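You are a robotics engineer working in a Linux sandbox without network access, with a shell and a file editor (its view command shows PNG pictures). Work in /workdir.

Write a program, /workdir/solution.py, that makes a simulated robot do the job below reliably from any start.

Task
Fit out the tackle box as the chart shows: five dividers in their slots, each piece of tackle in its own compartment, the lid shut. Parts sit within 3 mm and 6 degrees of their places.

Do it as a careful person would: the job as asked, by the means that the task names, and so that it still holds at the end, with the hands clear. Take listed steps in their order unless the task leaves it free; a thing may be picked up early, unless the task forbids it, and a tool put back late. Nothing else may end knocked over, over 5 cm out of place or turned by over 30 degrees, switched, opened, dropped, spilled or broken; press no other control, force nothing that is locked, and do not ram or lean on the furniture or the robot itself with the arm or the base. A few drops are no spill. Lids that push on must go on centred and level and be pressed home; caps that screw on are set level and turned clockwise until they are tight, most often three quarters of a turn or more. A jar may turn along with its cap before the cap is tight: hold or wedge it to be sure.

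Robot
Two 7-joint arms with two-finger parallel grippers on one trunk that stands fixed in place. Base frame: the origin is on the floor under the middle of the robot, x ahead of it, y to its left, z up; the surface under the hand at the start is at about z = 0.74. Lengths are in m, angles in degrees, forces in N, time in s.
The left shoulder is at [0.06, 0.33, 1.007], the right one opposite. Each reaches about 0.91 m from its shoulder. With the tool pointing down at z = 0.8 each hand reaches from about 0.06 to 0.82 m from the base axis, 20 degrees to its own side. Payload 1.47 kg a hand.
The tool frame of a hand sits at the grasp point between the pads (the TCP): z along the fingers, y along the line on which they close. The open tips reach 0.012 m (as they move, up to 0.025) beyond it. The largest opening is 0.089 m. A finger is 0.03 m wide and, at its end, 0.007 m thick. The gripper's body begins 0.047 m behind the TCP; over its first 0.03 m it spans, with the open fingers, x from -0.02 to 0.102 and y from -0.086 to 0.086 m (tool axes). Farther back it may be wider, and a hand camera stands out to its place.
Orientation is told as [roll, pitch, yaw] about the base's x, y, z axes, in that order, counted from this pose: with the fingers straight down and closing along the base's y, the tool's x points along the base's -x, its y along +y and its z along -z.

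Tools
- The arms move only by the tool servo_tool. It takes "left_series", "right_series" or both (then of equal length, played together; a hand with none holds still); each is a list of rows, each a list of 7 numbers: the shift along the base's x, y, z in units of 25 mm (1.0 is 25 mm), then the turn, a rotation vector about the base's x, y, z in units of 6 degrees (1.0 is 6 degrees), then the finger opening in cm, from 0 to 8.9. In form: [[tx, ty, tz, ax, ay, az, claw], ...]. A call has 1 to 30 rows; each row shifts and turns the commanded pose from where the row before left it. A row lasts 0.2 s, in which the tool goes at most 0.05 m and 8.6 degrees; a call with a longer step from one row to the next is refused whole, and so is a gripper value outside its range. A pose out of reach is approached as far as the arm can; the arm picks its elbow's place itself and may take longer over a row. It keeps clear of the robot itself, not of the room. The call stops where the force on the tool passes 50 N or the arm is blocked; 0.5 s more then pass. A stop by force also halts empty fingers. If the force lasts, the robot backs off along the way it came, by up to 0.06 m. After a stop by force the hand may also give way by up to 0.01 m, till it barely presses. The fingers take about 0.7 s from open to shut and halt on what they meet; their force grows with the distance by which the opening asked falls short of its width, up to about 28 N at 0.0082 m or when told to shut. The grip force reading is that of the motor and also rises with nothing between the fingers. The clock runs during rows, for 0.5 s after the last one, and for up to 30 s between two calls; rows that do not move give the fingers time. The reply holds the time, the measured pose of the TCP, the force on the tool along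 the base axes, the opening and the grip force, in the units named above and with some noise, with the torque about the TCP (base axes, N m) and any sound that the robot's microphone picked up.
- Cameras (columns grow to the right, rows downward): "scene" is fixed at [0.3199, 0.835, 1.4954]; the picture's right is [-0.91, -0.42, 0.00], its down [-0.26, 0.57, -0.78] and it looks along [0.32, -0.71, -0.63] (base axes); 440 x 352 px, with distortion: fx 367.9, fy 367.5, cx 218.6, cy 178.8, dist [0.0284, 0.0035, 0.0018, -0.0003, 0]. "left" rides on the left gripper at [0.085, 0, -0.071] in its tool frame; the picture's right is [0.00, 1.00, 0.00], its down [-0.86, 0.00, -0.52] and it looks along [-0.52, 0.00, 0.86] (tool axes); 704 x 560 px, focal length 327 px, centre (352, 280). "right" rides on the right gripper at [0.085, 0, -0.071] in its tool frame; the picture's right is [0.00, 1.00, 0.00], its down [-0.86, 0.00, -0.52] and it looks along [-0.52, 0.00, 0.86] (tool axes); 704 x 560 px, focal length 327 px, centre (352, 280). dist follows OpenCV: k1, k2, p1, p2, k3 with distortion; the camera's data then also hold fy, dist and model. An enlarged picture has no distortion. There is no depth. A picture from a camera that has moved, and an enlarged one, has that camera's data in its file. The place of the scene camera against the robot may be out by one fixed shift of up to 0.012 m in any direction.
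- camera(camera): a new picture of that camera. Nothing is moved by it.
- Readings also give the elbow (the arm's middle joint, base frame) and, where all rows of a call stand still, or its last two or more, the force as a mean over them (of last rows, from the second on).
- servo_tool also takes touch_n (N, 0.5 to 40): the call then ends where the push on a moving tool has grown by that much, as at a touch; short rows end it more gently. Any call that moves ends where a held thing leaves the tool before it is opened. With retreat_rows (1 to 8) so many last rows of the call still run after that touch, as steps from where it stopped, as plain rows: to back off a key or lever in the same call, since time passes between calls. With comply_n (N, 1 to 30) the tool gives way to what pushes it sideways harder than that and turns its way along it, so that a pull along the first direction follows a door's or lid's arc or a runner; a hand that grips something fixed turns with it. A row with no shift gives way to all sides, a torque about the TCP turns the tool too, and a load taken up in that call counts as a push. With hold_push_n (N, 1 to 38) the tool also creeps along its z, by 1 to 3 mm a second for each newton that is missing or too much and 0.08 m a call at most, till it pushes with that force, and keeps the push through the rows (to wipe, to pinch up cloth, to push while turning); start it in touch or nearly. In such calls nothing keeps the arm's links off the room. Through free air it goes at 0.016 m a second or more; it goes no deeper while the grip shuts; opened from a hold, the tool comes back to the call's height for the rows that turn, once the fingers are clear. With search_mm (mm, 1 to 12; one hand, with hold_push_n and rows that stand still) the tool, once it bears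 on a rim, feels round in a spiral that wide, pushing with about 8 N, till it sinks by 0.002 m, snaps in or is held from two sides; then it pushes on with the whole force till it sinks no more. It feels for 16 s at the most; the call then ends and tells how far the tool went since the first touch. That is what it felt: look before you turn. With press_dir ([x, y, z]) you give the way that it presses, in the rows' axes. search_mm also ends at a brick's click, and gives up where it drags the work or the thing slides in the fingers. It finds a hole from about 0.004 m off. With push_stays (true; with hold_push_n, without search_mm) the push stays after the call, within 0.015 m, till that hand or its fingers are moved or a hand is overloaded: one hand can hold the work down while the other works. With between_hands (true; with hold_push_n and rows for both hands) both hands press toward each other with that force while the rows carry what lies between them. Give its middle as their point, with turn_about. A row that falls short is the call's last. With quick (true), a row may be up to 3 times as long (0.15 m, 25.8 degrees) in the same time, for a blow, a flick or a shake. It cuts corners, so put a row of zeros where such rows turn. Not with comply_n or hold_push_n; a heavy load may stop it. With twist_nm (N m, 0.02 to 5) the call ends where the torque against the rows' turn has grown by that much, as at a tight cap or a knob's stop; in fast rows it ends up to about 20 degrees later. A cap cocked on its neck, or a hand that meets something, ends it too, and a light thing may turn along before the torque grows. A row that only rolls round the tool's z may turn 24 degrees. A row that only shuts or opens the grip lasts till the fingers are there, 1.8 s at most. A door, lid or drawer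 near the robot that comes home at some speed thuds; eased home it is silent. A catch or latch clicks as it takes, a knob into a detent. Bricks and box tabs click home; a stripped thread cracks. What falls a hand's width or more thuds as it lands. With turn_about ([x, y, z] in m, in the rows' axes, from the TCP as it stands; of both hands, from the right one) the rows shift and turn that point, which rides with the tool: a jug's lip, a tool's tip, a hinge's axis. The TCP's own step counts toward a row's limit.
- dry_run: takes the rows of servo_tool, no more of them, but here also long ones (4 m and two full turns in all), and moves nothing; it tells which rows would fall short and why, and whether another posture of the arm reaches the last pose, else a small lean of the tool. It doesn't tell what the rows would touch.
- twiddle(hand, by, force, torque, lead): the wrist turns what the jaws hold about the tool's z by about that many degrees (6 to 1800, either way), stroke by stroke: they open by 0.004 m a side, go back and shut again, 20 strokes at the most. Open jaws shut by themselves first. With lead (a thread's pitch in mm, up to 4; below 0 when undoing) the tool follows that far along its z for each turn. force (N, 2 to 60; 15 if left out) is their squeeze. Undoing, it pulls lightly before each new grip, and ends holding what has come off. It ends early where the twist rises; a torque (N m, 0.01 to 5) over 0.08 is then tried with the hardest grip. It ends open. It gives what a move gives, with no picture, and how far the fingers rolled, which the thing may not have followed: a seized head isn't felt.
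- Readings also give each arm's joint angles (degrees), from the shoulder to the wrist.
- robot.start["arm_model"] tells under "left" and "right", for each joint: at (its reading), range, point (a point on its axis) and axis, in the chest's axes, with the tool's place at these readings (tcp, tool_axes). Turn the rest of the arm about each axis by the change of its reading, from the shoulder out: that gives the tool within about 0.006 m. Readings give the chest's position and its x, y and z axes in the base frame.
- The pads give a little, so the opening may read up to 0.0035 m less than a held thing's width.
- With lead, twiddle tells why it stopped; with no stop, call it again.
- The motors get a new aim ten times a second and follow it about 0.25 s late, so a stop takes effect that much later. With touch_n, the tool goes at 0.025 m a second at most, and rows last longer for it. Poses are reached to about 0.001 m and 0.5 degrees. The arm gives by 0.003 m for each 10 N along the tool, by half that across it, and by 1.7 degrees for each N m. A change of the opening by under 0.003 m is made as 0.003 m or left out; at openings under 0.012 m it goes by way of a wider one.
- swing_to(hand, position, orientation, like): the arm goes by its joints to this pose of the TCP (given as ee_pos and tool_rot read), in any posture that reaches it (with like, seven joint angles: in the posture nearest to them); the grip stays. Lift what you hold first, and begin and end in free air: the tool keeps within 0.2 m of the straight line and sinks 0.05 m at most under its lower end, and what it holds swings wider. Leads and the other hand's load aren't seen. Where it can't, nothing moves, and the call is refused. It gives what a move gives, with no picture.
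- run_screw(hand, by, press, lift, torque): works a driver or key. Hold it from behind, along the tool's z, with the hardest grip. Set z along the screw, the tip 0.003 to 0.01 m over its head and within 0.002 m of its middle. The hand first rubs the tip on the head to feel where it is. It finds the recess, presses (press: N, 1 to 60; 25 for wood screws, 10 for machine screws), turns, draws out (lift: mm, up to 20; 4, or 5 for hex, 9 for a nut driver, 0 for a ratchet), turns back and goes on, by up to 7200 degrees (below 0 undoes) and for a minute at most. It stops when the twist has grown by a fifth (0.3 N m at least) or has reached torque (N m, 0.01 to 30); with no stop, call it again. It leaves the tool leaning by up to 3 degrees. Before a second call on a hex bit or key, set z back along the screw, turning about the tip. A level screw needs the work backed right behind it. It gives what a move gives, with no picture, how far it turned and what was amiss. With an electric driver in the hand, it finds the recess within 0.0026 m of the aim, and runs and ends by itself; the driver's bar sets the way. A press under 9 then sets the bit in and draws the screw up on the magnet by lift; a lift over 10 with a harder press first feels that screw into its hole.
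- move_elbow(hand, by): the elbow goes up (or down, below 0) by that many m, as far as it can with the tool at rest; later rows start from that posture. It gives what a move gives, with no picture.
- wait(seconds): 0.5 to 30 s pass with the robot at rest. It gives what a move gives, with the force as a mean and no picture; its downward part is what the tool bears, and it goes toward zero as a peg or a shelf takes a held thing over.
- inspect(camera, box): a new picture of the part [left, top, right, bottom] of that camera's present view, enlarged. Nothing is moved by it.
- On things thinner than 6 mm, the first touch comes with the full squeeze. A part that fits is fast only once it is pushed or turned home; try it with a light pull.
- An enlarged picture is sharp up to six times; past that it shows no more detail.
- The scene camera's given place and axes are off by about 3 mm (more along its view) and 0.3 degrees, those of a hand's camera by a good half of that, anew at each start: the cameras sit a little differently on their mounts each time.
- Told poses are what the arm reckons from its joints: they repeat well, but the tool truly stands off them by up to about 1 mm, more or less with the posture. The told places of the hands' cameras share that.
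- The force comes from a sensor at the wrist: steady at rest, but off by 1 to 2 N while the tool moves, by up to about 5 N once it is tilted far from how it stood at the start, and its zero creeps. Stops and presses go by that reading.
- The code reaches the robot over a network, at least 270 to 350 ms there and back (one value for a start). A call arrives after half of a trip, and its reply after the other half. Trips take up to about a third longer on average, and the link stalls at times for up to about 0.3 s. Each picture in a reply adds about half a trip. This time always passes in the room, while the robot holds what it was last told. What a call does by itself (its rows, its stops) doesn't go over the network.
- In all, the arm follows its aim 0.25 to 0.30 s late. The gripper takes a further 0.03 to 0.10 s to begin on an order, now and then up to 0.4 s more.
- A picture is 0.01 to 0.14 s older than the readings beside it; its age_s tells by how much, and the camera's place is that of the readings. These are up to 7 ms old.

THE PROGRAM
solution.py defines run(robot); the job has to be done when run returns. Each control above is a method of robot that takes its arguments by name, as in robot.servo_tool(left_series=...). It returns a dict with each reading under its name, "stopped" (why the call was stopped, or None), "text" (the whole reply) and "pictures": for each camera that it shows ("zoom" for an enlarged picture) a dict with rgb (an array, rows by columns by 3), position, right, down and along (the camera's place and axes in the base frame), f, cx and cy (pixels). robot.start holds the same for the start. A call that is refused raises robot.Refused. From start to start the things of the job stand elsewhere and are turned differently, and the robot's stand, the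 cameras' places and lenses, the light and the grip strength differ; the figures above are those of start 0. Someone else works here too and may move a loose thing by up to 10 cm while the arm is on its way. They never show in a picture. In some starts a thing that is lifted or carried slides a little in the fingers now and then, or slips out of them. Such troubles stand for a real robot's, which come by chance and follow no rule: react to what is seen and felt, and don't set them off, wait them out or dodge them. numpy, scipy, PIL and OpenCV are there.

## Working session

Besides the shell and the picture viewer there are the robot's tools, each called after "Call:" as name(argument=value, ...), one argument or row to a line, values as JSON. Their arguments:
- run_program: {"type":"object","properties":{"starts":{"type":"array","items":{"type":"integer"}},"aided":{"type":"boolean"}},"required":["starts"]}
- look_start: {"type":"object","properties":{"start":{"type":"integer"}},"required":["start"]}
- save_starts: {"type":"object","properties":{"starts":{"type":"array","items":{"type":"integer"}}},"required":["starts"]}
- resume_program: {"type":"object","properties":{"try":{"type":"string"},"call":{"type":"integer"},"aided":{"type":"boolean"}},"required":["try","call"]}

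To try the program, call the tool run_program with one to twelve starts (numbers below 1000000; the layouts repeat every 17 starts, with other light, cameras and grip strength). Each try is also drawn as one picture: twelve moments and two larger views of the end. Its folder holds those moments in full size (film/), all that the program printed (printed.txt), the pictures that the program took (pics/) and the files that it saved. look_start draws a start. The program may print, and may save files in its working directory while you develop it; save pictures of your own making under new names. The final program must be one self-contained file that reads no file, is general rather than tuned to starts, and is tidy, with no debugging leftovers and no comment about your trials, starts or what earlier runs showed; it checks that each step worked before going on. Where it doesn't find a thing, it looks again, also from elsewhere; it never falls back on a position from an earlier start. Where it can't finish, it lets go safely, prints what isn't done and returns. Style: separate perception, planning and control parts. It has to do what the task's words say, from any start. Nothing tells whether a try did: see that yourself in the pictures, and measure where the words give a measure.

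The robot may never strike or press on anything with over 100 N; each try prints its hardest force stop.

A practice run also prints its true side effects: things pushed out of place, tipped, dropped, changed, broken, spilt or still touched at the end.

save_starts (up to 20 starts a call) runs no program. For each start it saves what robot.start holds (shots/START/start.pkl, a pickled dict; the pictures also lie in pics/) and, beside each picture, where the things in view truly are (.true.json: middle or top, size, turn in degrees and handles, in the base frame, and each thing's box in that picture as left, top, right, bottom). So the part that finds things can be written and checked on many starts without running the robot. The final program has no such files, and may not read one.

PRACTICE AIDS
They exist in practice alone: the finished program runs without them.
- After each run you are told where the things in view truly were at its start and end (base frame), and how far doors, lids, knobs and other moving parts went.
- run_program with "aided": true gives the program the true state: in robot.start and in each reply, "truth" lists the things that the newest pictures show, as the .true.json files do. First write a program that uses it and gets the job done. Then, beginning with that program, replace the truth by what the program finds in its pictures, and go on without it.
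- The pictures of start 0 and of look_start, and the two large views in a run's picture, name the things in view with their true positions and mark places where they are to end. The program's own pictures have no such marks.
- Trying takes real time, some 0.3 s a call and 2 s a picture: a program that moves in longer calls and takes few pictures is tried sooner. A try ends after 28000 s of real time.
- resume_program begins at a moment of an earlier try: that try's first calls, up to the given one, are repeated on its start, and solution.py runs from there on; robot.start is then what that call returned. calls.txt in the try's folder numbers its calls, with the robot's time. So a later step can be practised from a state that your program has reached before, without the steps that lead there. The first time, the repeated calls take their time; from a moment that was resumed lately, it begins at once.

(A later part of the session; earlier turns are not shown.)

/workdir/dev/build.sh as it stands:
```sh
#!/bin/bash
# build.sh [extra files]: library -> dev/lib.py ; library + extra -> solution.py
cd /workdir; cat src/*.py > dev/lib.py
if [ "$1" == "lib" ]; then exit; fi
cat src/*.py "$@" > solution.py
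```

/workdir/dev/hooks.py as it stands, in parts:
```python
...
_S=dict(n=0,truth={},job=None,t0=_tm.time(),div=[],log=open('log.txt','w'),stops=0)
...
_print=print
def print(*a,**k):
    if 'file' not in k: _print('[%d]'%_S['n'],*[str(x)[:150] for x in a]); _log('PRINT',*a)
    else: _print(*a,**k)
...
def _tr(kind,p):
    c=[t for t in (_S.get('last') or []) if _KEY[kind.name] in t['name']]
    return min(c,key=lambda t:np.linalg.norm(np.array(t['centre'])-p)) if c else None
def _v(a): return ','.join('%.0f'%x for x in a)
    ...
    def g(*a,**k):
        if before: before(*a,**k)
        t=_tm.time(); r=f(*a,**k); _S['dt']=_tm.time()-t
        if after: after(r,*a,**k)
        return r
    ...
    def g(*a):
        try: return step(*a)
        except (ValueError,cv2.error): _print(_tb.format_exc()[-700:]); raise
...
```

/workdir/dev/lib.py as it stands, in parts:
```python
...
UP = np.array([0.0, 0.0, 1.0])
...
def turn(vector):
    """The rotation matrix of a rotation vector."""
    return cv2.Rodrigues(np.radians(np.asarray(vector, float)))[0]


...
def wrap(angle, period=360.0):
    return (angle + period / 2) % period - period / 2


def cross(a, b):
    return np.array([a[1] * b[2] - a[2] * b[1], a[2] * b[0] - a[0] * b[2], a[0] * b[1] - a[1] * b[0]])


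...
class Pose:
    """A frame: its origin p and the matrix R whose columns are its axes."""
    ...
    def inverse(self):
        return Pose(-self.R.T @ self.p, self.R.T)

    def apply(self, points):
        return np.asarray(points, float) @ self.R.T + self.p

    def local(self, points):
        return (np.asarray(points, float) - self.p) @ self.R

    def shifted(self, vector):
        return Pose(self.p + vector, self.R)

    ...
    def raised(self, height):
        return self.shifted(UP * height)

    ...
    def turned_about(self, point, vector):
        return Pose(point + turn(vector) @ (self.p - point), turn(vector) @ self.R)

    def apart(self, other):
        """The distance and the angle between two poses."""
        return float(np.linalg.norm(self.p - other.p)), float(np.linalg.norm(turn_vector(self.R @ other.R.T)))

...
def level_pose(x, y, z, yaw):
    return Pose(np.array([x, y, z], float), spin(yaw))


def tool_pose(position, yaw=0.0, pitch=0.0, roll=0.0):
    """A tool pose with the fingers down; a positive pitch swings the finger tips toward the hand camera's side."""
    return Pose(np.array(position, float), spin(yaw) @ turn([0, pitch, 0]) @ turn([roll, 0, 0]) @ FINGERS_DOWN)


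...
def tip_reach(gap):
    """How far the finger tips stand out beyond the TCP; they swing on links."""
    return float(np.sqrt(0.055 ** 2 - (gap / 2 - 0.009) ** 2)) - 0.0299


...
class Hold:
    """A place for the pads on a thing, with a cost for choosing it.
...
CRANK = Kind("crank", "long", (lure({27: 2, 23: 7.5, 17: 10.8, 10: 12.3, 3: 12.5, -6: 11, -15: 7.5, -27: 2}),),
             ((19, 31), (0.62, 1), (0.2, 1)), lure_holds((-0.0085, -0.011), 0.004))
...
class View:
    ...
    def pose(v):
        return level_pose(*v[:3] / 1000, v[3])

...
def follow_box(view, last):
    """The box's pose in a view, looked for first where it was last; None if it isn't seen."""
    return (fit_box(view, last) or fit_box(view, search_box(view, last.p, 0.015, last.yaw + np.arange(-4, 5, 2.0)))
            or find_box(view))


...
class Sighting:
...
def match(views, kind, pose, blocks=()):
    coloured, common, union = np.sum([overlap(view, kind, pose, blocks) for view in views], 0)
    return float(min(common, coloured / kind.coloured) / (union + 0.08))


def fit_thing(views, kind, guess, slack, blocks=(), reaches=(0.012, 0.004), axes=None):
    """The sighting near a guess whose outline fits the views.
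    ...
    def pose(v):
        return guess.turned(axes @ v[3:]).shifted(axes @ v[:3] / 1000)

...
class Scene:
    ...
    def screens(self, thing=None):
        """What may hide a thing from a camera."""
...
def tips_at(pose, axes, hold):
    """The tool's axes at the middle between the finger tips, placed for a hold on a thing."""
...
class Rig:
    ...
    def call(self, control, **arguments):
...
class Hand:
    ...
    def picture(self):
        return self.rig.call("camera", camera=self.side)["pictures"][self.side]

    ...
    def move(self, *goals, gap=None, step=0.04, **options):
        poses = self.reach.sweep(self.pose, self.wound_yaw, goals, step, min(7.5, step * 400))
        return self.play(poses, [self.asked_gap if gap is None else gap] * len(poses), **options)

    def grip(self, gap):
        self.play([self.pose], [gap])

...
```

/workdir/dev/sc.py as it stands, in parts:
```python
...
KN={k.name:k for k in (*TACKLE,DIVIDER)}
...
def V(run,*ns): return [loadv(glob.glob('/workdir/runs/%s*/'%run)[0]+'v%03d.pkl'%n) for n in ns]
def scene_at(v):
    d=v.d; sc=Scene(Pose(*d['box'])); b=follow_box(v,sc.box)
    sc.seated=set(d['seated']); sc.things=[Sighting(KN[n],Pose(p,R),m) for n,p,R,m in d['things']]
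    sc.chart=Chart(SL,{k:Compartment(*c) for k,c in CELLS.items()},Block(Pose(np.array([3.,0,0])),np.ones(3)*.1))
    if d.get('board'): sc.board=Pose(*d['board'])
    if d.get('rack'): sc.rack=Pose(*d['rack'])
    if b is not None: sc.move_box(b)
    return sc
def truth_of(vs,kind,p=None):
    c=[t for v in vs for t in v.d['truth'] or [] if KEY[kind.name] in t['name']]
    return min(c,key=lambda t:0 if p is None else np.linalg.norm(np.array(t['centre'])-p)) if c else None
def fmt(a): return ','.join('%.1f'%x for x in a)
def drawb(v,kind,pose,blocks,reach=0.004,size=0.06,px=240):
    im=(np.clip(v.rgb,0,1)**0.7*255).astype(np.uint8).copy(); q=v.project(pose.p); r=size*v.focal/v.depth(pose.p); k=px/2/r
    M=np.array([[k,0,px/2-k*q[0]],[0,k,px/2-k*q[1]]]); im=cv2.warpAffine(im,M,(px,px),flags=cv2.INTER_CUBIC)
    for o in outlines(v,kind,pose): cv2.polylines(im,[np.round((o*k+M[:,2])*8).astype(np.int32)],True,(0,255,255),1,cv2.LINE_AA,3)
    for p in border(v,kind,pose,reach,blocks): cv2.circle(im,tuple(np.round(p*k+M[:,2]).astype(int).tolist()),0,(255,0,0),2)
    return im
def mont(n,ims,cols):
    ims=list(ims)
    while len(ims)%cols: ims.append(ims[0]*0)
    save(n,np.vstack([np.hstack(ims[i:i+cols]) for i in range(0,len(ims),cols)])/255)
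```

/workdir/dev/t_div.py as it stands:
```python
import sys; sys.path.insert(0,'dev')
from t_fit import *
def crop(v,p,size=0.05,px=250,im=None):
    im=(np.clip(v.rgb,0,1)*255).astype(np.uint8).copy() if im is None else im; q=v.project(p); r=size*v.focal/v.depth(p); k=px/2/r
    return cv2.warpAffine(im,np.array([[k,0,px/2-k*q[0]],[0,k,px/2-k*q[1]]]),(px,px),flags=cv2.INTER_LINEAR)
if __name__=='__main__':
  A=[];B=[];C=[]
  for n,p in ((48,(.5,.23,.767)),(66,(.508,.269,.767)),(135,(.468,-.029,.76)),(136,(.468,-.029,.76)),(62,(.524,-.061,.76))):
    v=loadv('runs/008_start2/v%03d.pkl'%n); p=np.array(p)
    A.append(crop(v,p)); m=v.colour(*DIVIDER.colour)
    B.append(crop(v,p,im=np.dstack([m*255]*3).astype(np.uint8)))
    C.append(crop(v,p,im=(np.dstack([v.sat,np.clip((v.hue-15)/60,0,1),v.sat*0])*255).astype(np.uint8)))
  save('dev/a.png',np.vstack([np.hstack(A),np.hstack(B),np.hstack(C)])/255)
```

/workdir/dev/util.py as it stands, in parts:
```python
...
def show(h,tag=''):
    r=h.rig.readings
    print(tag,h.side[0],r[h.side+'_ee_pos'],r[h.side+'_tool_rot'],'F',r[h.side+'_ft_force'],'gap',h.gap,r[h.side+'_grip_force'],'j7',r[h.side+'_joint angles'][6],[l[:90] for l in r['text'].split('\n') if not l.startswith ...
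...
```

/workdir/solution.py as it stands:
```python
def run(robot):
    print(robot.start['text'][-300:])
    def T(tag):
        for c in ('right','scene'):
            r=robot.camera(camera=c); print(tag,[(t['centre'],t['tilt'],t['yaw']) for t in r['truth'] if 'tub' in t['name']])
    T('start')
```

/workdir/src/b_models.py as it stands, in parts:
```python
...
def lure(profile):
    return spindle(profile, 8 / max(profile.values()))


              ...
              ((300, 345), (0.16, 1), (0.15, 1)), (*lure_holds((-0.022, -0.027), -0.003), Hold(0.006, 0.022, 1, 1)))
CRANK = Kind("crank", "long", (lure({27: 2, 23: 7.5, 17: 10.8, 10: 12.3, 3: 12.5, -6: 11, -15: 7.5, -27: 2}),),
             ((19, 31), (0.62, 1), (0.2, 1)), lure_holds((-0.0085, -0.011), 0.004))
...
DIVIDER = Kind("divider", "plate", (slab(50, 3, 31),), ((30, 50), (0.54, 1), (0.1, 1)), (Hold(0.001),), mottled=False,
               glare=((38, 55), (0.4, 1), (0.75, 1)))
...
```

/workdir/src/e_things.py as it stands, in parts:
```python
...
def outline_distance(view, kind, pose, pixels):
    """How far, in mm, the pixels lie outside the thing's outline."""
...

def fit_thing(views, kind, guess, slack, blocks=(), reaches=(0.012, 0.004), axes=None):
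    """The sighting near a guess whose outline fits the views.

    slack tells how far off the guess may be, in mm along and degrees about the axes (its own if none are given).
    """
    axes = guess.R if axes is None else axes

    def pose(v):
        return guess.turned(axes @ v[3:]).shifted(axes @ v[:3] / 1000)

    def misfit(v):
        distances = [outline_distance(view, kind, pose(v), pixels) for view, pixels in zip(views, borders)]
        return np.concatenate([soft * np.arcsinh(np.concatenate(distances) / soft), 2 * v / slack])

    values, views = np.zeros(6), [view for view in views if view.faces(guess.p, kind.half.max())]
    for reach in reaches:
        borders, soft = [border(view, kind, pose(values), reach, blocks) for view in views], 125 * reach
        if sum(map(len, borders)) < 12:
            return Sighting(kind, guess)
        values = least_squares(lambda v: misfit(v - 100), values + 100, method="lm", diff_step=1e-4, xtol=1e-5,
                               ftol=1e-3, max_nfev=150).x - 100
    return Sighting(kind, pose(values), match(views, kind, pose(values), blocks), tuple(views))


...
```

Call:
resume_program(
  try="019_start4",
  call=540,
  aided=true,
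)

```text
start 4: the program ran to its end; ended at 1029 s after 2 calls; force stops 0; side effects: none; picture: runs/023_start4/film.png
truly, at the start (base frame, m): tackle box middle [0.533, 0.057, 0.758], turned -84.0 degrees; yellow divider middle [0.515, 0.396, 0.767], turned -103.0 degrees; yellow divider middle [0.506, 0.357, 0.767], turned -103.0 degrees; yellow divider middle [0.497, 0.318, 0.767], turned -103.0 degrees; yellow divider middle [0.488, 0.279, 0.767], turned -103.0 degrees; yellow divider middle [0.479, 0.24, 0.767], turned -103.0 degrees; green minnow lure middle [0.459, -0.401, 0.748], turned 147.0 degrees; pink pencil lure middle [0.49, -0.185, 0.76], turned -90.0 degrees; orange crank lure middle [0.48, -0.304, 0.76], turned -90.0 degrees; red popper lure middle [0.381, -0.097, 0.748], turned -162.0 degrees; bell sinker middle [0.533, -0.305, 0.763], turned -90.0 degrees; purple bead tub middle [0.585, -0.088, 0.753], turned -180.0 degrees; white float middle [0.589, -0.193, 0.76], turned -65.0 degrees; blue leader spool middle [0.663, -0.143, 0.748], turned -11.0 degrees; tackle board middle [0.515, -0.235, 0.75], turned -90.0 degrees; tackle box lid middle [0.667, 0.071, 0.847], turned to 125.0 degrees (shut 0.0, open 125.0)
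truly, at the end (base frame, m): tackle box middle [0.531, 0.056, 0.758], turned -83.0 degrees; yellow divider middle [0.527, 0.093, 0.759], turned -83.0 degrees; yellow divider middle [0.482, 0.012, 0.759], turned -83.0 degrees; green minnow lure middle [0.577, 0.123, 0.752], turned -86.0 degrees; orange crank lure middle [0.521, 0.136, 0.752], turned -87.0 degrees; purple bead tub middle [0.401, 0.04, 0.753], turned 101.0 degrees; white float middle [0.476, 0.069, 0.752], turned -83.0 degrees; blue leader spool middle [0.487, -0.025, 0.752], turned 142.0 degrees; tackle box lid middle [0.665, 0.071, 0.847], turned to 125.0 degrees (shut 0.0, open 125.0); divider board middle [0.497, 0.316, 0.75], turned -103.0 degrees; tackle board middle [0.515, -0.235, 0.75], turned -90.0 degrees
truly, parts that move: tackle box lid turns from 0 (shut) to 125 (open) degrees: 125 at the start, 125 to 125 on the way, 125 at the end
0.0376
right_grip_force: 0.0
right_joint angles: [158.8, -78.4, -94.3, 117.9, -85.8, 80.5, -89.6]
right_elbow: [0.347, -0.385, 1.0621]
right joints allow a turn about the tool's z of: [270.0, -80.0]
chest position: [0.0002, -0.0, 1.007]
chest axes: [[1.0, 0.0, 0.0], [0.0, 1.0, 0.0], [0.0, 0.0, 1.0]]
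start [([0.401, 0.04, 0.753], 86, 101.0)]
start [([0.401, 0.04, 0.753], 86, 101.0)]
```

```bash
cd /workdir; cat > dev/x21.py <<'EOF'
def _main(job):
    rig=job.rig; h=rig.right; _S['keep']=False
    def T(kind):
        h.picture(); t=_tr(kind,h.pose.p); return level_pose(*t['centre'],t['yaw']+180),t
    def tool_for(pose,hold,w,pitch=0):
        line=pose.R[:,1]*(1 if pose.R[0,1]*1>0 else -1); along=turn(line*pitch)@-UP
        tips=tips_at(pose,np.column_stack([cross(line,along),line,along]),hold)
        return tips.shifted(-tip_reach(w)*tips.R[:,2])
    def carry(kind,to):
        p,_=T(kind); t=tool_for(p,Hold(.0055,.004),.025)
        h.move(t.raised(.05),gap=.045); h.move(t,step=.01); h.grip(0); h.move(t.raised(.04),step=.012)
        t2=to@p.inverse()@t; h.move(t2.raised(.05),t2.raised(.001)); h.grip(.04); h.move(t2.raised(.06))
    h.move(tool_pose([.47,-.3,.9],-90))
    home=level_pose(.43,-.22,.76,90)
    carry(CRANK,home)
    for place,bite,ask,pitch in [(-.0085,.006,0,0),(-.0085,.006,.017,0),(-.0065,.006,0,0),(-.011,.006,0,0),(-.014,.006,0,0),(-.0085,.004,0,0),(-.0085,.0075,0,0),(-.0085,.006,0,20),(-.0085,.006,0,-20),(-.0085,.006,0,0),(-.0065,.006,0,0),(-.011,.006,0,0)]:
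        p,_=T(CRANK)
        if p.apart(home)[0]>.03: carry(CRANK,home); p,_=T(CRANK)
        t=tool_for(p,Hold(bite,place,-1),.02,pitch)
        h.move(t.raised(.04),gap=.038); h.move(t,step=.01); h.grip(ask); g=[h.gap]
        a,ta=T(CRANK); h.move(t.raised(.03),step=.012); g.append(h.gap); rig.call('wait',seconds=8); g.append(h.gap)
        b,tb=T(CRANK); h.move(t.raised(.001),step=.012); h.grip(.038); h.move(t.raised(.05))
        _print(place,bite,ask,pitch,g,_v(p.local(a.p)*1000),ta['tilt'],'|',_v((p.local(b.p)-[0,0,.03])*1000),tb['tilt'],round(wrap(b.yaw-p.yaw)))
EOF
dev/build.sh dev/hooks.py dev/x21.py
```

```text
(no output)
```

Call:
run_program(
  starts=[4],
  aided=true,
)

```text
start 4: the program ran to its end; ended at 262 s after 143 calls; force stops 0; side effects: none; picture: runs/024_start4/film.png
truly, at the start (base frame, m): tackle box middle [0.533, 0.057, 0.758], turned -84.0 degrees; yellow divider middle [0.515, 0.396, 0.767], turned -103.0 degrees; yellow divider middle [0.506, 0.357, 0.767], turned -103.0 degrees; yellow divider middle [0.497, 0.318, 0.767], turned -103.0 degrees; yellow divider middle [0.488, 0.279, 0.767], turned -103.0 degrees; yellow divider middle [0.479, 0.24, 0.767], turned -103.0 degrees; green minnow lure middle [0.459, -0.401, 0.748], turned 147.0 degrees; pink pencil lure middle [0.49, -0.185, 0.76], turned -90.0 degrees; orange crank lure middle [0.48, -0.304, 0.76], turned -90.0 degrees; red popper lure middle [0.381, -0.097, 0.748], turned -162.0 degrees; bell sinker middle [0.533, -0.305, 0.763], turned -90.0 degrees; purple bead tub middle [0.585, -0.088, 0.753], turned -180.0 degrees; white float middle [0.589, -0.193, 0.76], turned -65.0 degrees; blue leader spool middle [0.663, -0.143,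 0.748], turned -11.0 degrees; tackle board middle [0.515, -0.235, 0.75], turned -90.0 degrees; tackle box lid middle [0.667, 0.071, 0.847], turned to 125.0 degrees (shut 0.0, open 125.0)
truly, at the end (base frame, m): tackle box middle [0.533, 0.057, 0.758], turned -84.0 degrees; yellow divider middle [0.515, 0.396, 0.767], turned -103.0 degrees; yellow divider middle [0.506, 0.357, 0.767], turned -103.0 degrees; yellow divider middle [0.497, 0.318, 0.767], turned -103.0 degrees; yellow divider middle [0.488, 0.279, 0.767], turned -103.0 degrees; yellow divider middle [0.479, 0.24, 0.767], turned -103.0 degrees; green minnow lure middle [0.459, -0.401, 0.748], turned 147.0 degrees; pink pencil lure middle [0.49, -0.185, 0.76], turned -90.0 degrees; orange crank lure middle [0.432, -0.206, 0.76], turned -80.0 degrees; red popper lure middle [0.381, -0.097, 0.748], turned -162.0 degrees; bell sinker middle [0.533, -0.305, 0.763], turned -90.0 degrees; purple bead tub middle [0.585, -0.088, 0.753], turned -180.0 degrees; white float middle [0.589, -0.193, 0.76], turned -65.0 degrees; blue leader spool middle [0.663, -0.143, 0.748], turned -11.0 degrees; divider board middle [0.497, 0.318, 0.75], turned -103.0 degrees; tackle board middle [0.515, -0.235, 0.75], turned -90.0 degrees
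truly, parts that move: tackle box lid turns from 0 (shut) to 125 (open) degrees: 125 at the start, 125 to 125 on the way, 125 at the end
-0.0085 0.006 0 0 [0.0209, 0.0209, 0.0209] 0,0,0 1 | 0,0,0 0 -1
-0.0085 0.006 0.017 0 [0.0209, 0.0209, 0.0209] 0,0,0 1 | -1,0,0 1 0
-0.0065 0.006 0 0 [0.0211, 0.0211, 0.0211] 0,0,0 0 | 1,-0,-3 10 0
-0.011 0.006 0 0 [0.0185, 0.0185, 0.0185] 0,0,0 0 | 1,-0,1 0 1
-0.014 0.006 0 0 [0.0156, 0.0156, 0.0156] 1,-0,0 1 | 1,1,-1 1 0
-0.0085 0.004 0 0 [0.0196, 0.0196, 0.0196] 1,-0,0 1 | 2,-0,1 1 -1
-0.0085 0.0075 0 0 [0.0209, 0.0209, 0.0209] 0,0,0 0 | 0,0,0 0 2
-0.0085 0.006 0 20 [0.0112, 0.0, 0.0] 2,-2,0 1 | 4,-2,-30 0 0
-0.0085 0.006 0 -20 [0.0211, 0.0211, 0.0211] -1,0,0 0 | 0,0,1 0 0
-0.0085 0.006 0 0 [0.0209, 0.0209, 0.0209] 0,0,0 0 | 0,1,0 1 2
-0.0065 0.006 0 0 [0.0216, 0.0216, 0.0216] 0,0,0 0 | 0,1,0 0 0
-0.011 0.006 0 0 [0.0185, 0.0185, 0.0185] 0,0,0 0 | 0,0,1 0 1
[143] Not done: the dividers; the tackle; the lid.
calls 143 t 261.6 real 86
```

```bash
cd /workdir; grep -h "grip 0" runs/01[6-9]*/log.txt | awk '{printf "%s>%s:%+.1f  ", $4*1000,$6*1000,($8-$6)*1000} END{print ""}'; grep -h "END\|Setback\|shove\|set down" runs/019_start5/printed.txt | cut -c1-260;  grep -v " dry " runs/019_start5/log.txt | grep -v "grip 0\|lifted F" | cut -c1-170 | awk -F'[][ ]' '$2>55 && $2<330'
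```

```text
2.9>10.9:-0.1  2.9>10.9:-0.1  2.9>10.9:-0.1  2.9>10.9:-0.1  2.9>10.9:-0.1  12.3>24.3:-0.3  10.3>12.5:-0.4  14.7>16.9:-0.4  18.7>30.7:-0.3  19.1>21.3:-0.2  14.1>16.3:+0.2  22.4>24.6:-1.5  23.1>20.6:+0.3  17.6>19.8:+0.2  41.6>43.8:-0.2  20.9>38:+0.1  10.3>22.3:-0.3  17.6>19.8:+0.2  50>62:-0.6  50>62:+0.2  3>11:-0.3  3>11:-0.3  3>11:-0.3  3>11:-0.3  3>11:-0.3  3>11:-0.3  12.6>14.8:+0.0  15.9>18.1:+0.4  19.2>21.4:+0.1  14.4>16.6:-0.7  22.6>24.8:-1.5  23.3>20.8:+0.3  17>19.2:+0.4  42.2>44.4:+0.0  25.9>37.9:-0.5  25.9>37.9:-0.2  25.9>37.9:-0.2  25.9>37.9:-0.2  25.9>28.1:-0.3  
[49] Setback: the divider slipped out.
[74] set down divider 360,30,741
[92] set down divider 360,29,757
[146] Setback: the divider has moved.
[203] Setback: the divider has moved.
[246] shove divider False
[246] shove divider False
[246] Setback: no way to take the divider was found.
[252] shove divider False
[252] shove divider False
[252] Setback: no way to take the divider was found.
[258] shove divider False
[258] shove divider False
[258] Setback: no way to take the divider was found.
[264] shove divider False
[264] shove divider False
[264] Setback: no way to take the divider was found.
[623] set down bead tub 351,21,751
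[663] set down bead tub 350,30,751
[703] set down bead tub 350,31,751
[743] set down bead tub 349,30,751
END min 2,1,1 y-1 t0 | pen 3,0,1 y-2 t0 | cra 0,3,1 y-1 t0 | pop 1,-0,1 y-2 t0 | sin 0,-1,0 t0 | bea 1,-1,1 t0 | flo -2,0,0 y-2 t19 | lea -0,0,1 t0 lid []
[61 128s] inspect True divider m0.91 err 1,-2,1 yaw -70 tilt 90/90  [58, 61]
[61 128s] choose divider 0s None
[61 128s] choose divider 0s None
[63 136s] choose divider 3s left 546,180,765 y-72 l8 open 68/50.0 -> 369,30,766 y-178 l8 drop 2 shift 0
[65 143s] confirm True m0.92 err 1,-2,1 yaw -71 tilt 90/90
[70 153s] picked gap 0.05
[72 159s] let go 368,30,767 y-178 l8 drop 2 F [0.2, 0.0, 0.5]
[74 162s] PRINT set down divider 360,30,741
[80 170s] inspect True divider m0.80 err 0,-1,0 yaw -52 tilt 90/90  [77, 80]
[80 170s] choose divider 1s None
[81 170s] choose divider 1s left 344,29,766 y-178 l52 open 68/50.0 -> 335,29,774 y2 l38 drop 0 shift 0
[83 177s] confirm True m0.84 err -0,-1,0 yaw -52 tilt 90/90
[88 187s] picked gap 0.05
[90 195s]   reply ["stopped in row 6 (left hand): the force on the tool changed by as much as was asked; the commanded pose now lies on the row's li
[90 195s] let go 335,28,775 y1 l38 drop 0 F [-1.3, -1.6, 0.3]
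[92 198s] PRINT set down divider 360,29,757
[99 211s] inspect True divider m0.80 err 1,-0,1 yaw 0 tilt 180/180  [95, 99]
[103 222s] choose divider 3s left 360,29,779 y-89 l0 open 21/3.0 -> 495,-45,783 y2 l0 drop 0 shift 0
[105 223s] confirm True m0.77 err 1,-0,1 yaw 1 tilt 180/180
[110 233s] picked gap 0.003
[117 244s] in_hand True err 1,-1,-0 yaw 0 tilt 179/180 moved 0.6mm 1.4deg gap 0.003
[118 252s] let go 494,-43,783 y1 l1 drop 0 F [-0.3, -0.2, 2.5]
[124 258s] slot (1, 5) True err 0,-0,-0 yaw 0 tilt 0/180
[125 258s] choose divider 0s left 489,265,791 y-156 l0 open 21/3.0 -> 439,-8,783 y-179 l0 drop 0 shift 0
[127 266s] confirm True m0.71 err 0,-1,1 yaw -1 tilt 0/0
[132 276s] picked gap 0.003
[136 279s] in_hand True err 0,-1,1 yaw -1 tilt 1/0 moved 1.7mm 0.8deg gap 0.003
[137 287s] let go 438,-8,783 y-178 l0 drop 2 F [-0.8, 0.4, 3.7]
[143 293s] slot (0, 4) True err -1,-2,-0 yaw -1 tilt 0/0
[144 293s] choose divider 0s left 474,302,791 y-155 l0 open 21/3.0 -> 544,31,783 y1 l0 drop 0 shift 0
[146 298s] confirm False m0.81 err -1,2,1 yaw 1 tilt 0/0
[146 298s] PRINT Setback: the divider has moved.
[152 306s] slot (2, 3) False err 51,76,-0 yaw 0 tilt 0/180
[158 313s] inspect True divider m0.78 err 1,-1,1 yaw 2 tilt 0/0  [155, 158]
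[159 313s] choose divider 0s left 476,299,791 y-154 l0 open 21/3.0 -> 544,32,783 y1 l0 drop 0 shift 0
[161 316s] confirm True m0.77 err 1,-1,1 yaw 0 tilt 0/0
[166 326s] picked gap 0.003
[172 335s] in_hand True err 1,-0,-0 yaw 1 tilt 1/0 moved 1.0mm 1.2deg gap 0.003
[173 343s]   reply ["stopped in row 27 (left hand): the force on the tool changed by as much as was asked; the commanded pose now lies on the row's l
[173 343s] let go 543,33,783 y-0 l1 drop 1 F [-0.1, 0.3, 1.5]
[179 348s] slot (2, 3) True err 0,-1,-0 yaw 0 tilt 0/0
[180 348s] choose divider 0s left 458,339,791 y-155 l0 open 21/3.0 -> 490,69,783 y-180 l0 drop 0 shift 0
[182 357s] confirm True m0.32 err -2,4,1 yaw 6 tilt 0/0
[187 367s] picked gap 0.003
[193 371s] in_hand True err 0,-0,-0 yaw -1 tilt 1/1 moved 1.5mm 0.9deg gap 0.003
[194 379s]   reply ["stopped in row 27 (left hand): the force on the tool changed by as much as was asked; the commanded pose now lies on the row's l
[194 379s] let go 489,68,783 y-179 l1 drop 1 F [0.0, -0.1, 1.2]
[200 384s] slot (1, 2) True err -0,-2,-0 yaw -0 tilt 0/0
[201 384s] choose divider 0s left 442,375,791 y-155 l0 open 21/3.0 -> 434,104,783 y-179 l0 drop 0 shift 0
[203 389s] confirm False m0.73 err 4,-1,-0 yaw -7 tilt 0/10
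[203 389s] PRINT Setback: the divider has moved.
[209 397s] slot (0, 1) False err -55,34,-0 yaw -0 tilt 0/0
[215 404s] inspect True divider m0.76 err -1,1,-1 yaw -1 tilt 0/10  [212, 215]
[216 404s] choose divider 0s left 437,377,791 y-149 l0 open 21/3.0 -> 434,103,783 y-179 l0 drop 0 shift 0
[218 411s] confirm True m0.62 err -1,1,-1 yaw -1 tilt 0/10
[223 421s] picked gap 0.003
[227 424s] in_hand True err -0,-1,1 yaw -1 tilt 0/0 moved 1.5mm 0.9deg gap 0.003
[228 433s]   reply ["stopped in row 27 (left hand): the force on the tool changed by as much as was asked; the commanded pose now lies on the row's l
[228 433s] let go 433,105,783 y-178 l0 drop 1 F [-0.3, -0.2, 0.9]
[240 446s] slot (0, 1) False err -0,-1,-0 yaw -0 tilt 0/0
[246 452s] inspect True divider m0.58 err 2,12,-18 yaw 4 tilt 121/0  [243, 246]
[246 452s] choose divider 0s None
[246 452s] choose divider 0s None
[246 452s] choose divider 0s None
[246 452s] PRINT shove divider False
[246 452s] PRINT shove divider False
[246 452s] PRINT Setback: no way to take the divider was found.
[252 464s] inspect True divider m0.60 err 0,11,-18 yaw 4 tilt 121/0  [249, 252]
[252 464s] choose divider 0s None
[252 464s] choose divider 0s None
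[252 464s] choose divider 0s None
[252 464s] PRINT shove divider False
[252 464s] PRINT shove divider False
[252 464s] PRINT Setback: no way to take the divider was found.
[258 475s] inspect True divider m0.61 err 0,12,-18 yaw 3 tilt 121/0  [255, 258]
[258 475s] choose divider 0s None
[258 475s] choose divider 0s None
[258 475s] choose divider 0s None
[258 475s] PRINT shove divider False
[258 475s] PRINT shove divider False
[258 475s] PRINT Setback: no way to take the divider was found.
[264 486s] inspect True divider m0.60 err 2,-14,-18 yaw -1 tilt 68/0  [261, 264]
[264 486s] choose divider 0s None
[264 486s] choose divider 0s None
[264 486s] choose divider 0s None
[264 486s] PRINT shove divider False
[264 486s] PRINT shove divider False
[264 486s] PRINT Setback: no way to take the divider was found.
[275 535s] survey left False div 0.73 board 466,-234,746 rack 479,308,746
[281 552s] inspect True divider m0.77 err 2,1,0 yaw 0 tilt 0/0  [278, 281]
[282 552s] choose divider 0s left 436,106,783 y1 l0 open 21/3.0 -> 434,104,783 y-179 l0 drop 0 shift 0
[284 557s] confirm True m0.74 err 2,0,0 yaw 0 tilt 0/0
[289 567s] picked gap 0.003
[293 573s] in_hand True err -0,-0,1 yaw -1 tilt 0/0 moved 1.8mm 1.0deg gap 0.003
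[294 581s]   reply ["stopped in row 27 (left hand): the force on the tool changed by as much as was asked; the commanded pose now lies on the row's l
[294 581s] let go 433,105,782 y-178 l0 drop 2 F [0.3, -0.3, 1.3]
[300 586s] slot (0, 1) True err 0,-1,-0 yaw -0 tilt 0/0
[306 595s] inspect True minnow m0.76 err -2,1,0 yaw -0 tilt 0/0  [303, 306]
[309 603s] choose minnow 4s right 364,-211,779 y-87 l0 open 31/12.6 -> 541,52,772 y91 l7 drop 2 shift 0
[311 607s] confirm True m0.80 err -1,1,0 yaw -0 tilt 0/0
[316 617s] picked gap 0.0126
[322 625s] in_hand True err -0,-2,4 yaw 1 tilt 6/7 moved 4.8mm 0.6deg gap 0.0126
[323 630s] let go 542,55,772 y90 l7 drop 7 F [0.9, 0.4, 0.5]
```

```bash
cd /workdir; dev/build.sh lib; cat > dev/t4.py <<'EOF'
import sys; sys.path.insert(0,'/workdir/dev')
from sc import *
import os
def held(run,n):
    d=glob.glob('/workdir/runs/%s*/'%run)[0]
    view=V(run,n-1)[0]; far=V(run,n)[0]; sc=scene_at(view)
    b1=follow_box(view,sc.box); b2=follow_box(V(run,n-2)[0],sc.box)
    if b1 is not None and b2 is not None: far.camera=b1@b2.inverse()@far.camera
    name,p,R,w=view.d['load']; tool=Pose(*view.d['tool'])
    return [far,view],KN[name],tool@Pose(p,R),tool,sc
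if __name__=='__main__':
    ims=[]
    for run,n in (('019_start5',322),('019_start4',194),('019_start4',230),('019_start4',416),('019_start4',380),('019_start4',482)):
        vs,k,exp,tool,sc=held(run,n); t=truth_of(vs,k)
        s=fit_thing(vs,k,exp,np.array([8, 0.7, 8, 1.5, 10, 1.5]),sc.screens(),(0.012,0.005,0.0025),tool.R)
        print(k.name,'exp err',fmt((exp.p-t['centre'])*1000),'m%.2f'%match(vs,k,exp,sc.screens()),'fit err',fmt((s.pose.p-t['centre'])*1000),'m%.2f'%s.match,t['tilt'])
        ims+=[drawb(v,k,exp,sc.screens(),size=.055,px=300) for v in vs]
    mont('dev/a.png',ims,4)
EOF
python3 dev/t4.py
```

```text
minnow exp err 0.3,-0.1,-0.7 m0.61 fit err 0.2,-2.4,3.6 m0.75 7
minnow exp err 2.1,-0.5,-0.4 m0.66 fit err 1.9,-3.2,3.1 m0.76 4
pencil exp err 1.3,-0.1,0.8 m0.73 fit err 0.1,2.3,3.3 m0.80 7
popper exp err 0.6,1.5,0.0 m0.62 fit err 0.8,0.2,2.6 m0.68 0
crank exp err 0.6,-3.3,-0.7 m0.71 fit err -0.3,-0.6,3.5 m0.76 0
float exp err 0.1,0.2,-0.3 m0.35 fit err -0.0,1.2,1.6 m0.11 17
```

View /workdir/dev/a.png

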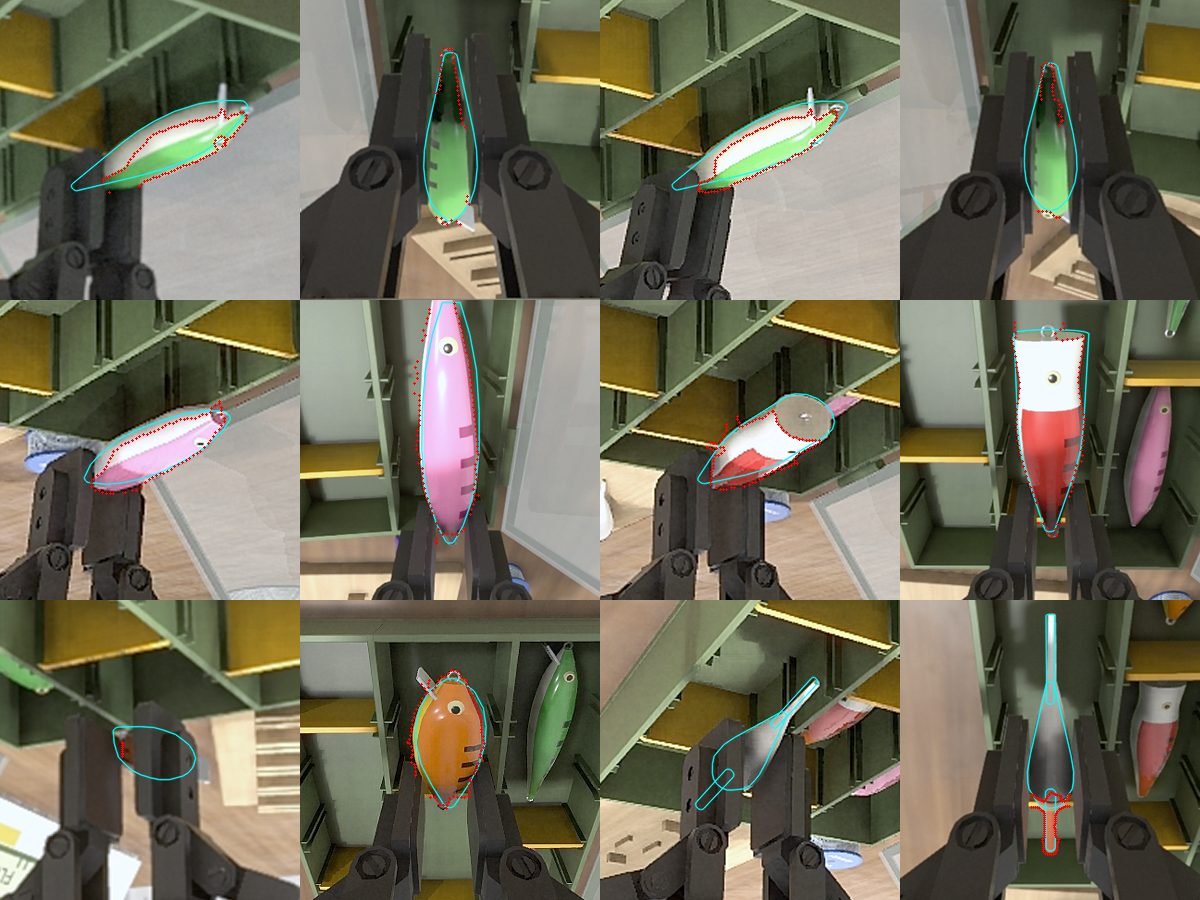

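```bash
cd /workdir; python3 - <<'EOF'
import sys; sys.path.insert(0,'/workdir/dev'); from ed import *
e='src/e_things.py'
sub(e,'''def fit_thing(views, kind, guess, slack, blocks=(), reaches=(0.012, 0.004), axes=None):
    """The sighting near a guess whose outline fits the views.

    slack tells how far off the guess may be, in mm along and degrees about the axes (its own if none are given).
    """''','''def fit_thing(views, kind, guess, slack, blocks=(), reaches=(0.012, 0.004), axes=None, inside=1.0):
    """The sighting near a guess whose outline fits the views.

    slack tells how far off the guess may be, in mm along and degrees about the axes (its own if none are given).
    A border that runs inside the outline counts by the weight inside, as a part of the thing may fail to show.
    """''')
sub(e,'''        distances = [outline_distance(view, kind, pose(v), pixels) for view, pixels in zip(views, borders)]
        return np.concatenate([soft * np.arcsinh(np.concatenate(distances) / soft), 2 * v / slack])''','''        off = np.concatenate([outline_distance(view, kind, pose(v), pixels) for view, pixels in zip(views, borders)])
        return np.concatenate([soft * np.arcsinh(off / soft) * np.where(off < 0, inside, 1), 2 * v / slack])''')
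sub('src/b_models.py','''lure({27: 2, 23: 7.5, 17: 10.8, 10: 12.3, 3: 12.5, -6: 11, -15: 7.5, -27: 2})''','''lure({25: 2, 21: 7.5, 15: 10.8, 8: 12.3, 1: 12.5, -8: 11, -17: 7.5, -29: 2})''')
EOF
dev/build.sh lib; cat > dev/t5.py <<'EOF'
import sys; sys.path.insert(0,'/workdir/dev')
from t4 import *
import re
cases=[]
for run in ('019_start5','019_start4'):
    for l in open('/workdir/runs/%s/log.txt'%run):
        m=re.match(r'\[(\d+) .*\] in_hand',l)
        if m:
            c=held(run,int(m[1]))
            if c[1] is not DIVIDER: cases.append(c)
for inside in map(float,sys.argv[1:]):
  print('inside',inside)
  for vs,k,exp,tool,sc in cases:
    t=truth_of(vs,k); out=[]
    if k is CRANK: exp=exp@Pose(np.array([.002,0,0]))
    for dx,dz,a in ((0,0,0),(5,0,0),(-5,0,0),(0,5,0),(0,-5,0),(0,0,10),(0,0,-10)):
        g=exp.turned_about(tool.apply([0,0,.02]),tool.R[:,1]*a).shifted(tool.R@[dx/1000,0,dz/1000])
        s=fit_thing(vs,k,g,np.array([8, 0.7, 8, 1.5, 10, 1.5]),sc.screens(),(0.012,0.005,0.0025),tool.R,inside)
        d=tool.R.T@(s.pose.p-exp.p)*1000; out.append('%+.0f%+.0f/%-2.0f %+.2f'%(d[0],d[2],s.pose.apart(exp)[1],s.match-match(vs,k,g,sc.screens())))
    print(k.name[:3],'%.2f'%match(vs,k,exp,sc.screens()),' | '.join(out))
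EOF
python3 dev/t5.py 1 0.3 
```

```text
inside 1.0
min 0.61 +2-4/1  +0.14 | +3-4/0  +0.17 | +2-4/1  +0.15 | +3-4/1  +0.33 | +2-4/1  +0.02 | +3-4/1  +0.36 | +3-4/1  +0.19
pen 0.74 -1-4/2  +0.10 | -1-4/2  +0.15 | -1-4/2  +0.12 | -1-4/2  +0.28 | -1-4/2  +0.04 | -1-4/1  +0.21 | -1-4/2  +0.33
pen 0.83 +1-0/0  +0.01 | +1+0/0  +0.03 | +1-0/0  +0.04 | +1+0/0  +0.13 | +1-0/0  +0.16 | +1-0/0  +0.25 | +1+0/1  +0.21
cra 0.70 +0-3/11 +0.03 | +0-3/11 +0.11 | +0-3/11 +0.07 | +0-3/11 +0.12 | +1-3/11 +0.06 | +1-3/7  +0.09 | +0-3/13 +0.11
pop 0.67 -2-1/1  -0.00 | -2-1/1  +0.01 | -3-1/1  +0.04 | -2+2/3  +0.09 | -3-2/2  +0.04 | -2-1/1  +0.12 | -2-1/1  +0.10
sin 0.61 +1-2/4  +0.03 | +11-10/3  -0.04 | +1-3/4  +0.09 | +1-3/4  +0.15 | +1-3/3  +0.11 | +8-8/13 -0.08 | +1-2/4  +0.03
sin 0.65 +0-1/3  -0.00 | +1-1/3  +0.04 | -0-2/1  +0.09 | +1-1/3  +0.15 | +1-1/3  +0.12 | +1-1/10 -0.01 | -0-1/4  -0.01
flo 0.09 +6-1/8  -0.02 | +9-3/7  +0.01 | +3+2/9  -0.06 | +4+2/9  +0.02 | +22-14/2  -0.03 | +11-10/2  +0.05 | +5+1/10 -0.04
lea 0.76 +1+0/7  +0.04 | +1+0/7  +0.11 | +1+0/7  +0.16 | +1+0/7  +0.12 | +1+0/7  +0.15 | +1+0/5  +0.07 | +1+0/8  +0.03
bea 0.83 +1-1/6  +0.02 | +2-1/4  +0.10 | +1-0/6  +0.13 | +1-0/6  +0.10 | +1-1/5  +0.20 | +0-0/8  -0.00 | +2-2/2  +0.04
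min 0.66 +2-4/1  +0.10 | +2-4/1  +0.14 | +2-4/1  +0.11 | +2-4/1  +0.30 | +2-4/1  +0.05 | +3-4/0  +0.37 | +2-4/1  +0.25
pen 0.73 +3-3/4  +0.06 | +5-2/6  +0.08 | +0-3/3  +0.09 | +4-2/5  +0.22 | +1-3/3  +0.10 | +1-4/2  +0.22 | +4-2/6  +0.28
cra 0.71 +3-4/1  +0.05 | +3-5/1  +0.09 | +2-3/3  +0.14 | +1-1/3  +0.07 | +3-5/1  +0.07 | +4-7/6  +0.10 | +1-1/11 +0.03
pop 0.62 -1-3/3  +0.07 | -1-3/3  +0.15 | -2-3/3  +0.03 | -1-3/3  +0.23 | -1-3/3  +0.05 | -1-3/2  +0.07 | -1-3/3  +0.17
sin 0.55 +4-3/5  +0.06 | +5-3/4  +0.02 | +3-3/1  +0.09 | +4-3/5  +0.14 | +4-3/4  +0.06 | +4-3/12 +0.07 | +3-3/6  +0.06
flo 0.35 +1-2/1  -0.24 | +7-3/5  +0.01 | +17-13/1  -0.28 | -1+0/2  +0.04 | +19-17/4  -0.02 | +14-12/2  -0.19 | +14-13/3  +0.01
lea 0.79 -0-1/3  +0.03 | +0-1/3  +0.19 | -0-1/3  +0.11 | -0-1/3  +0.17 | +0-2/4  +0.07 | +0-1/2  +0.07 | -0-1/4  +0.03
lea 0.81 +0-1/6  +0.00 | +1-1/6  +0.18 | +0-1/6  +0.09 | +0-1/6  +0.14 | +1-1/6  +0.08 | +0-1/5  +0.07 | +0-1/7  -0.01
flo 0.07 +4-1/5  -0.01 | +7-3/4  +0.01 | +1+1/5  -0.05 | +3+1/7  +0.01 | +21-15/0  -0.03 | +21-15/0  +0.04 | +4+1/7  -0.03
inside 0.3
min 0.61 +2-4/0  +0.14 | +2-4/0  +0.16 | +1-4/1  +0.15 | +2-4/0  +0.32 | +2-4/0  +0.02 | +2-4/1  +0.36 | +2-4/0  +0.19
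pen 0.74 +2-3/5  +0.07 | +2-3/5  +0.13 | +2-3/5  +0.10 | +2-3/5  +0.25 | +2-3/5  +0.02 | +2-4/3  +0.19 | +2-3/6  +0.30
pen 0.83 +3+0/3  -0.01 | +4+0/3  +0.02 | +3+0/3  +0.03 | +3+0/3  +0.11 | +3-0/3  +0.14 | +3-0/2  +0.23 | +4+0/4  +0.18
cra 0.70 +6-6/16 -0.08 | +6-6/15 +0.01 | +3-4/14 +0.03 | +5-3/13 +0.03 | +7-7/18 -0.08 | +7-6/11 -0.01 | +4-4/19 +0.02
pop 0.67 -3+2/3  -0.08 | -2+1/2  -0.05 | -4+2/3  -0.05 | -1+2/5  +0.06 | -2-1/1  -0.01 | +1-1/3  +0.12 | +2-2/2  +0.14
sin 0.61 +1-3/5  +0.01 | +6-7/6  -0.08 | +1-3/6  +0.09 | +1-2/5  +0.15 | +0-3/4  +0.07 | +1-3/12 -0.00 | +2-2/2  +0.04
sin 0.65 +0-2/5  -0.01 | +2-1/5  +0.03 | -2-2/4  +0.03 | +0-1/5  +0.14 | +1-1/5  +0.12 | +1-1/11 -0.00 | -1-2/4  -0.01
flo 0.09 -0-4/2  +0.02 | +5-5/3  +0.05 | -4-2/2  -0.00 | -2-1/4  +0.07 | +13-13/1  -0.01 | +10-11/2  +0.06 | +1-1/11 -0.00
lea 0.76 +2-0/8  +0.03 | +2-0/8  +0.11 | +1-0/8  +0.15 | +1+0/7  +0.11 | +2-0/8  +0.15 | +1-0/6  +0.07 | +2-0/10 +0.02
bea 0.83 +2-1/0  +0.02 | +3-2/2  +0.08 | +2-1/1  +0.12 | +2-1/0  +0.10 | +3-2/1  +0.19 | +2-1/5  +0.00 | +4-2/8  +0.03
min 0.66 +3-4/0  +0.11 | +3-4/1  +0.13 | +1-4/1  +0.11 | +3-3/1  +0.30 | +2-4/0  +0.05 | +3-4/1  +0.37 | +2-4/1  +0.25
pen 0.73 +8-2/8  -0.00 | +9-1/9  +0.03 | +5-2/7  +0.02 | +8-2/8  +0.18 | +6-2/8  +0.03 | +7-4/4  +0.15 | +9-1/10 +0.23
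cra 0.71 +3-4/3  +0.02 | +4-5/2  +0.07 | +3-4/3  +0.13 | +3-3/4  +0.06 | +4-6/1  +0.05 | +5-8/4  +0.09 | +2-1/12 +0.02
pop 0.62 +0-3/4  +0.05 | +0-3/4  +0.12 | -0-3/6  +0.01 | +0-3/3  +0.21 | -0-3/4  +0.03 | +0-4/2  +0.05 | +0-2/11 +0.13
sin 0.55 -1-3/1  +0.00 | +2-3/2  +0.02 | -4-1/5  +0.00 | -5+1/3  +0.05 | +3-4/5  +0.05 | -0-3/11 -0.00 | -0-3/9  +0.05
flo 0.35 -1-4/2  -0.23 | +3-5/3  +0.04 | +3-9/6  -0.25 | -2-1/3  +0.06 | +17-17/4  -0.01 | +16-14/1  -0.19 | +0-2/11 +0.00
lea 0.79 +2-4/11 +0.01 | +3-5/11 +0.16 | +2-4/10 +0.09 | +2-4/11 +0.16 | +3-5/11 +0.05 | +2-3/4  +0.06 | +3-4/14 +0.01
lea 0.81 +2-3/11 -0.00 | +2-3/11 +0.16 | +2-3/11 +0.10 | +2-2/8  +0.15 | +2-3/12 +0.08 | +2-2/6  +0.08 | +3-4/15 -0.01
flo 0.07 -1-5/2  +0.06 | +3-6/3  +0.05 | -5-3/2  +0.03 | -3-2/3  +0.08 | +24-20/8  -0.00 | +23-16/2  +0.05 | -2-5/13 +0.06
```

```bash
cd /workdir; python3 -c "
import cv2
a=cv2.imread('start0/pics/000_left.png'); print(a.shape); cv2.imwrite('dev/a.png',cv2.resize(a,None,fx=1.5,fy=1.5,interpolation=cv2.INTER_CUBIC))"; grep -h "in_hand" runs/01[0-9]*/log.txt | grep "gap 0.00[23]" | sed 's/.*moved//' | awk '{printf "%s/%s ",$1,$2}'
```

```text
(560, 704, 3)
3.6mm/0.5deg 4.5mm/0.9deg 4.3mm/2.4deg 1.1mm/0.7deg 0.6mm/1.3deg 3.9mm/0.7deg 2.2mm/1.1deg 0.7mm/0.6deg 0.6mm/0.7deg 0.7mm/1.1deg 1.0mm/1.2deg 0.9mm/0.6deg 3.6mm/1.2deg 0.7mm/0.7deg 1.4mm/0.4deg 0.6mm/1.4deg 1.7mm/0.8deg 1.0mm/1.2deg 1.5mm/0.9deg 1.5mm/0.9deg 1.8mm/1.0deg 
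```

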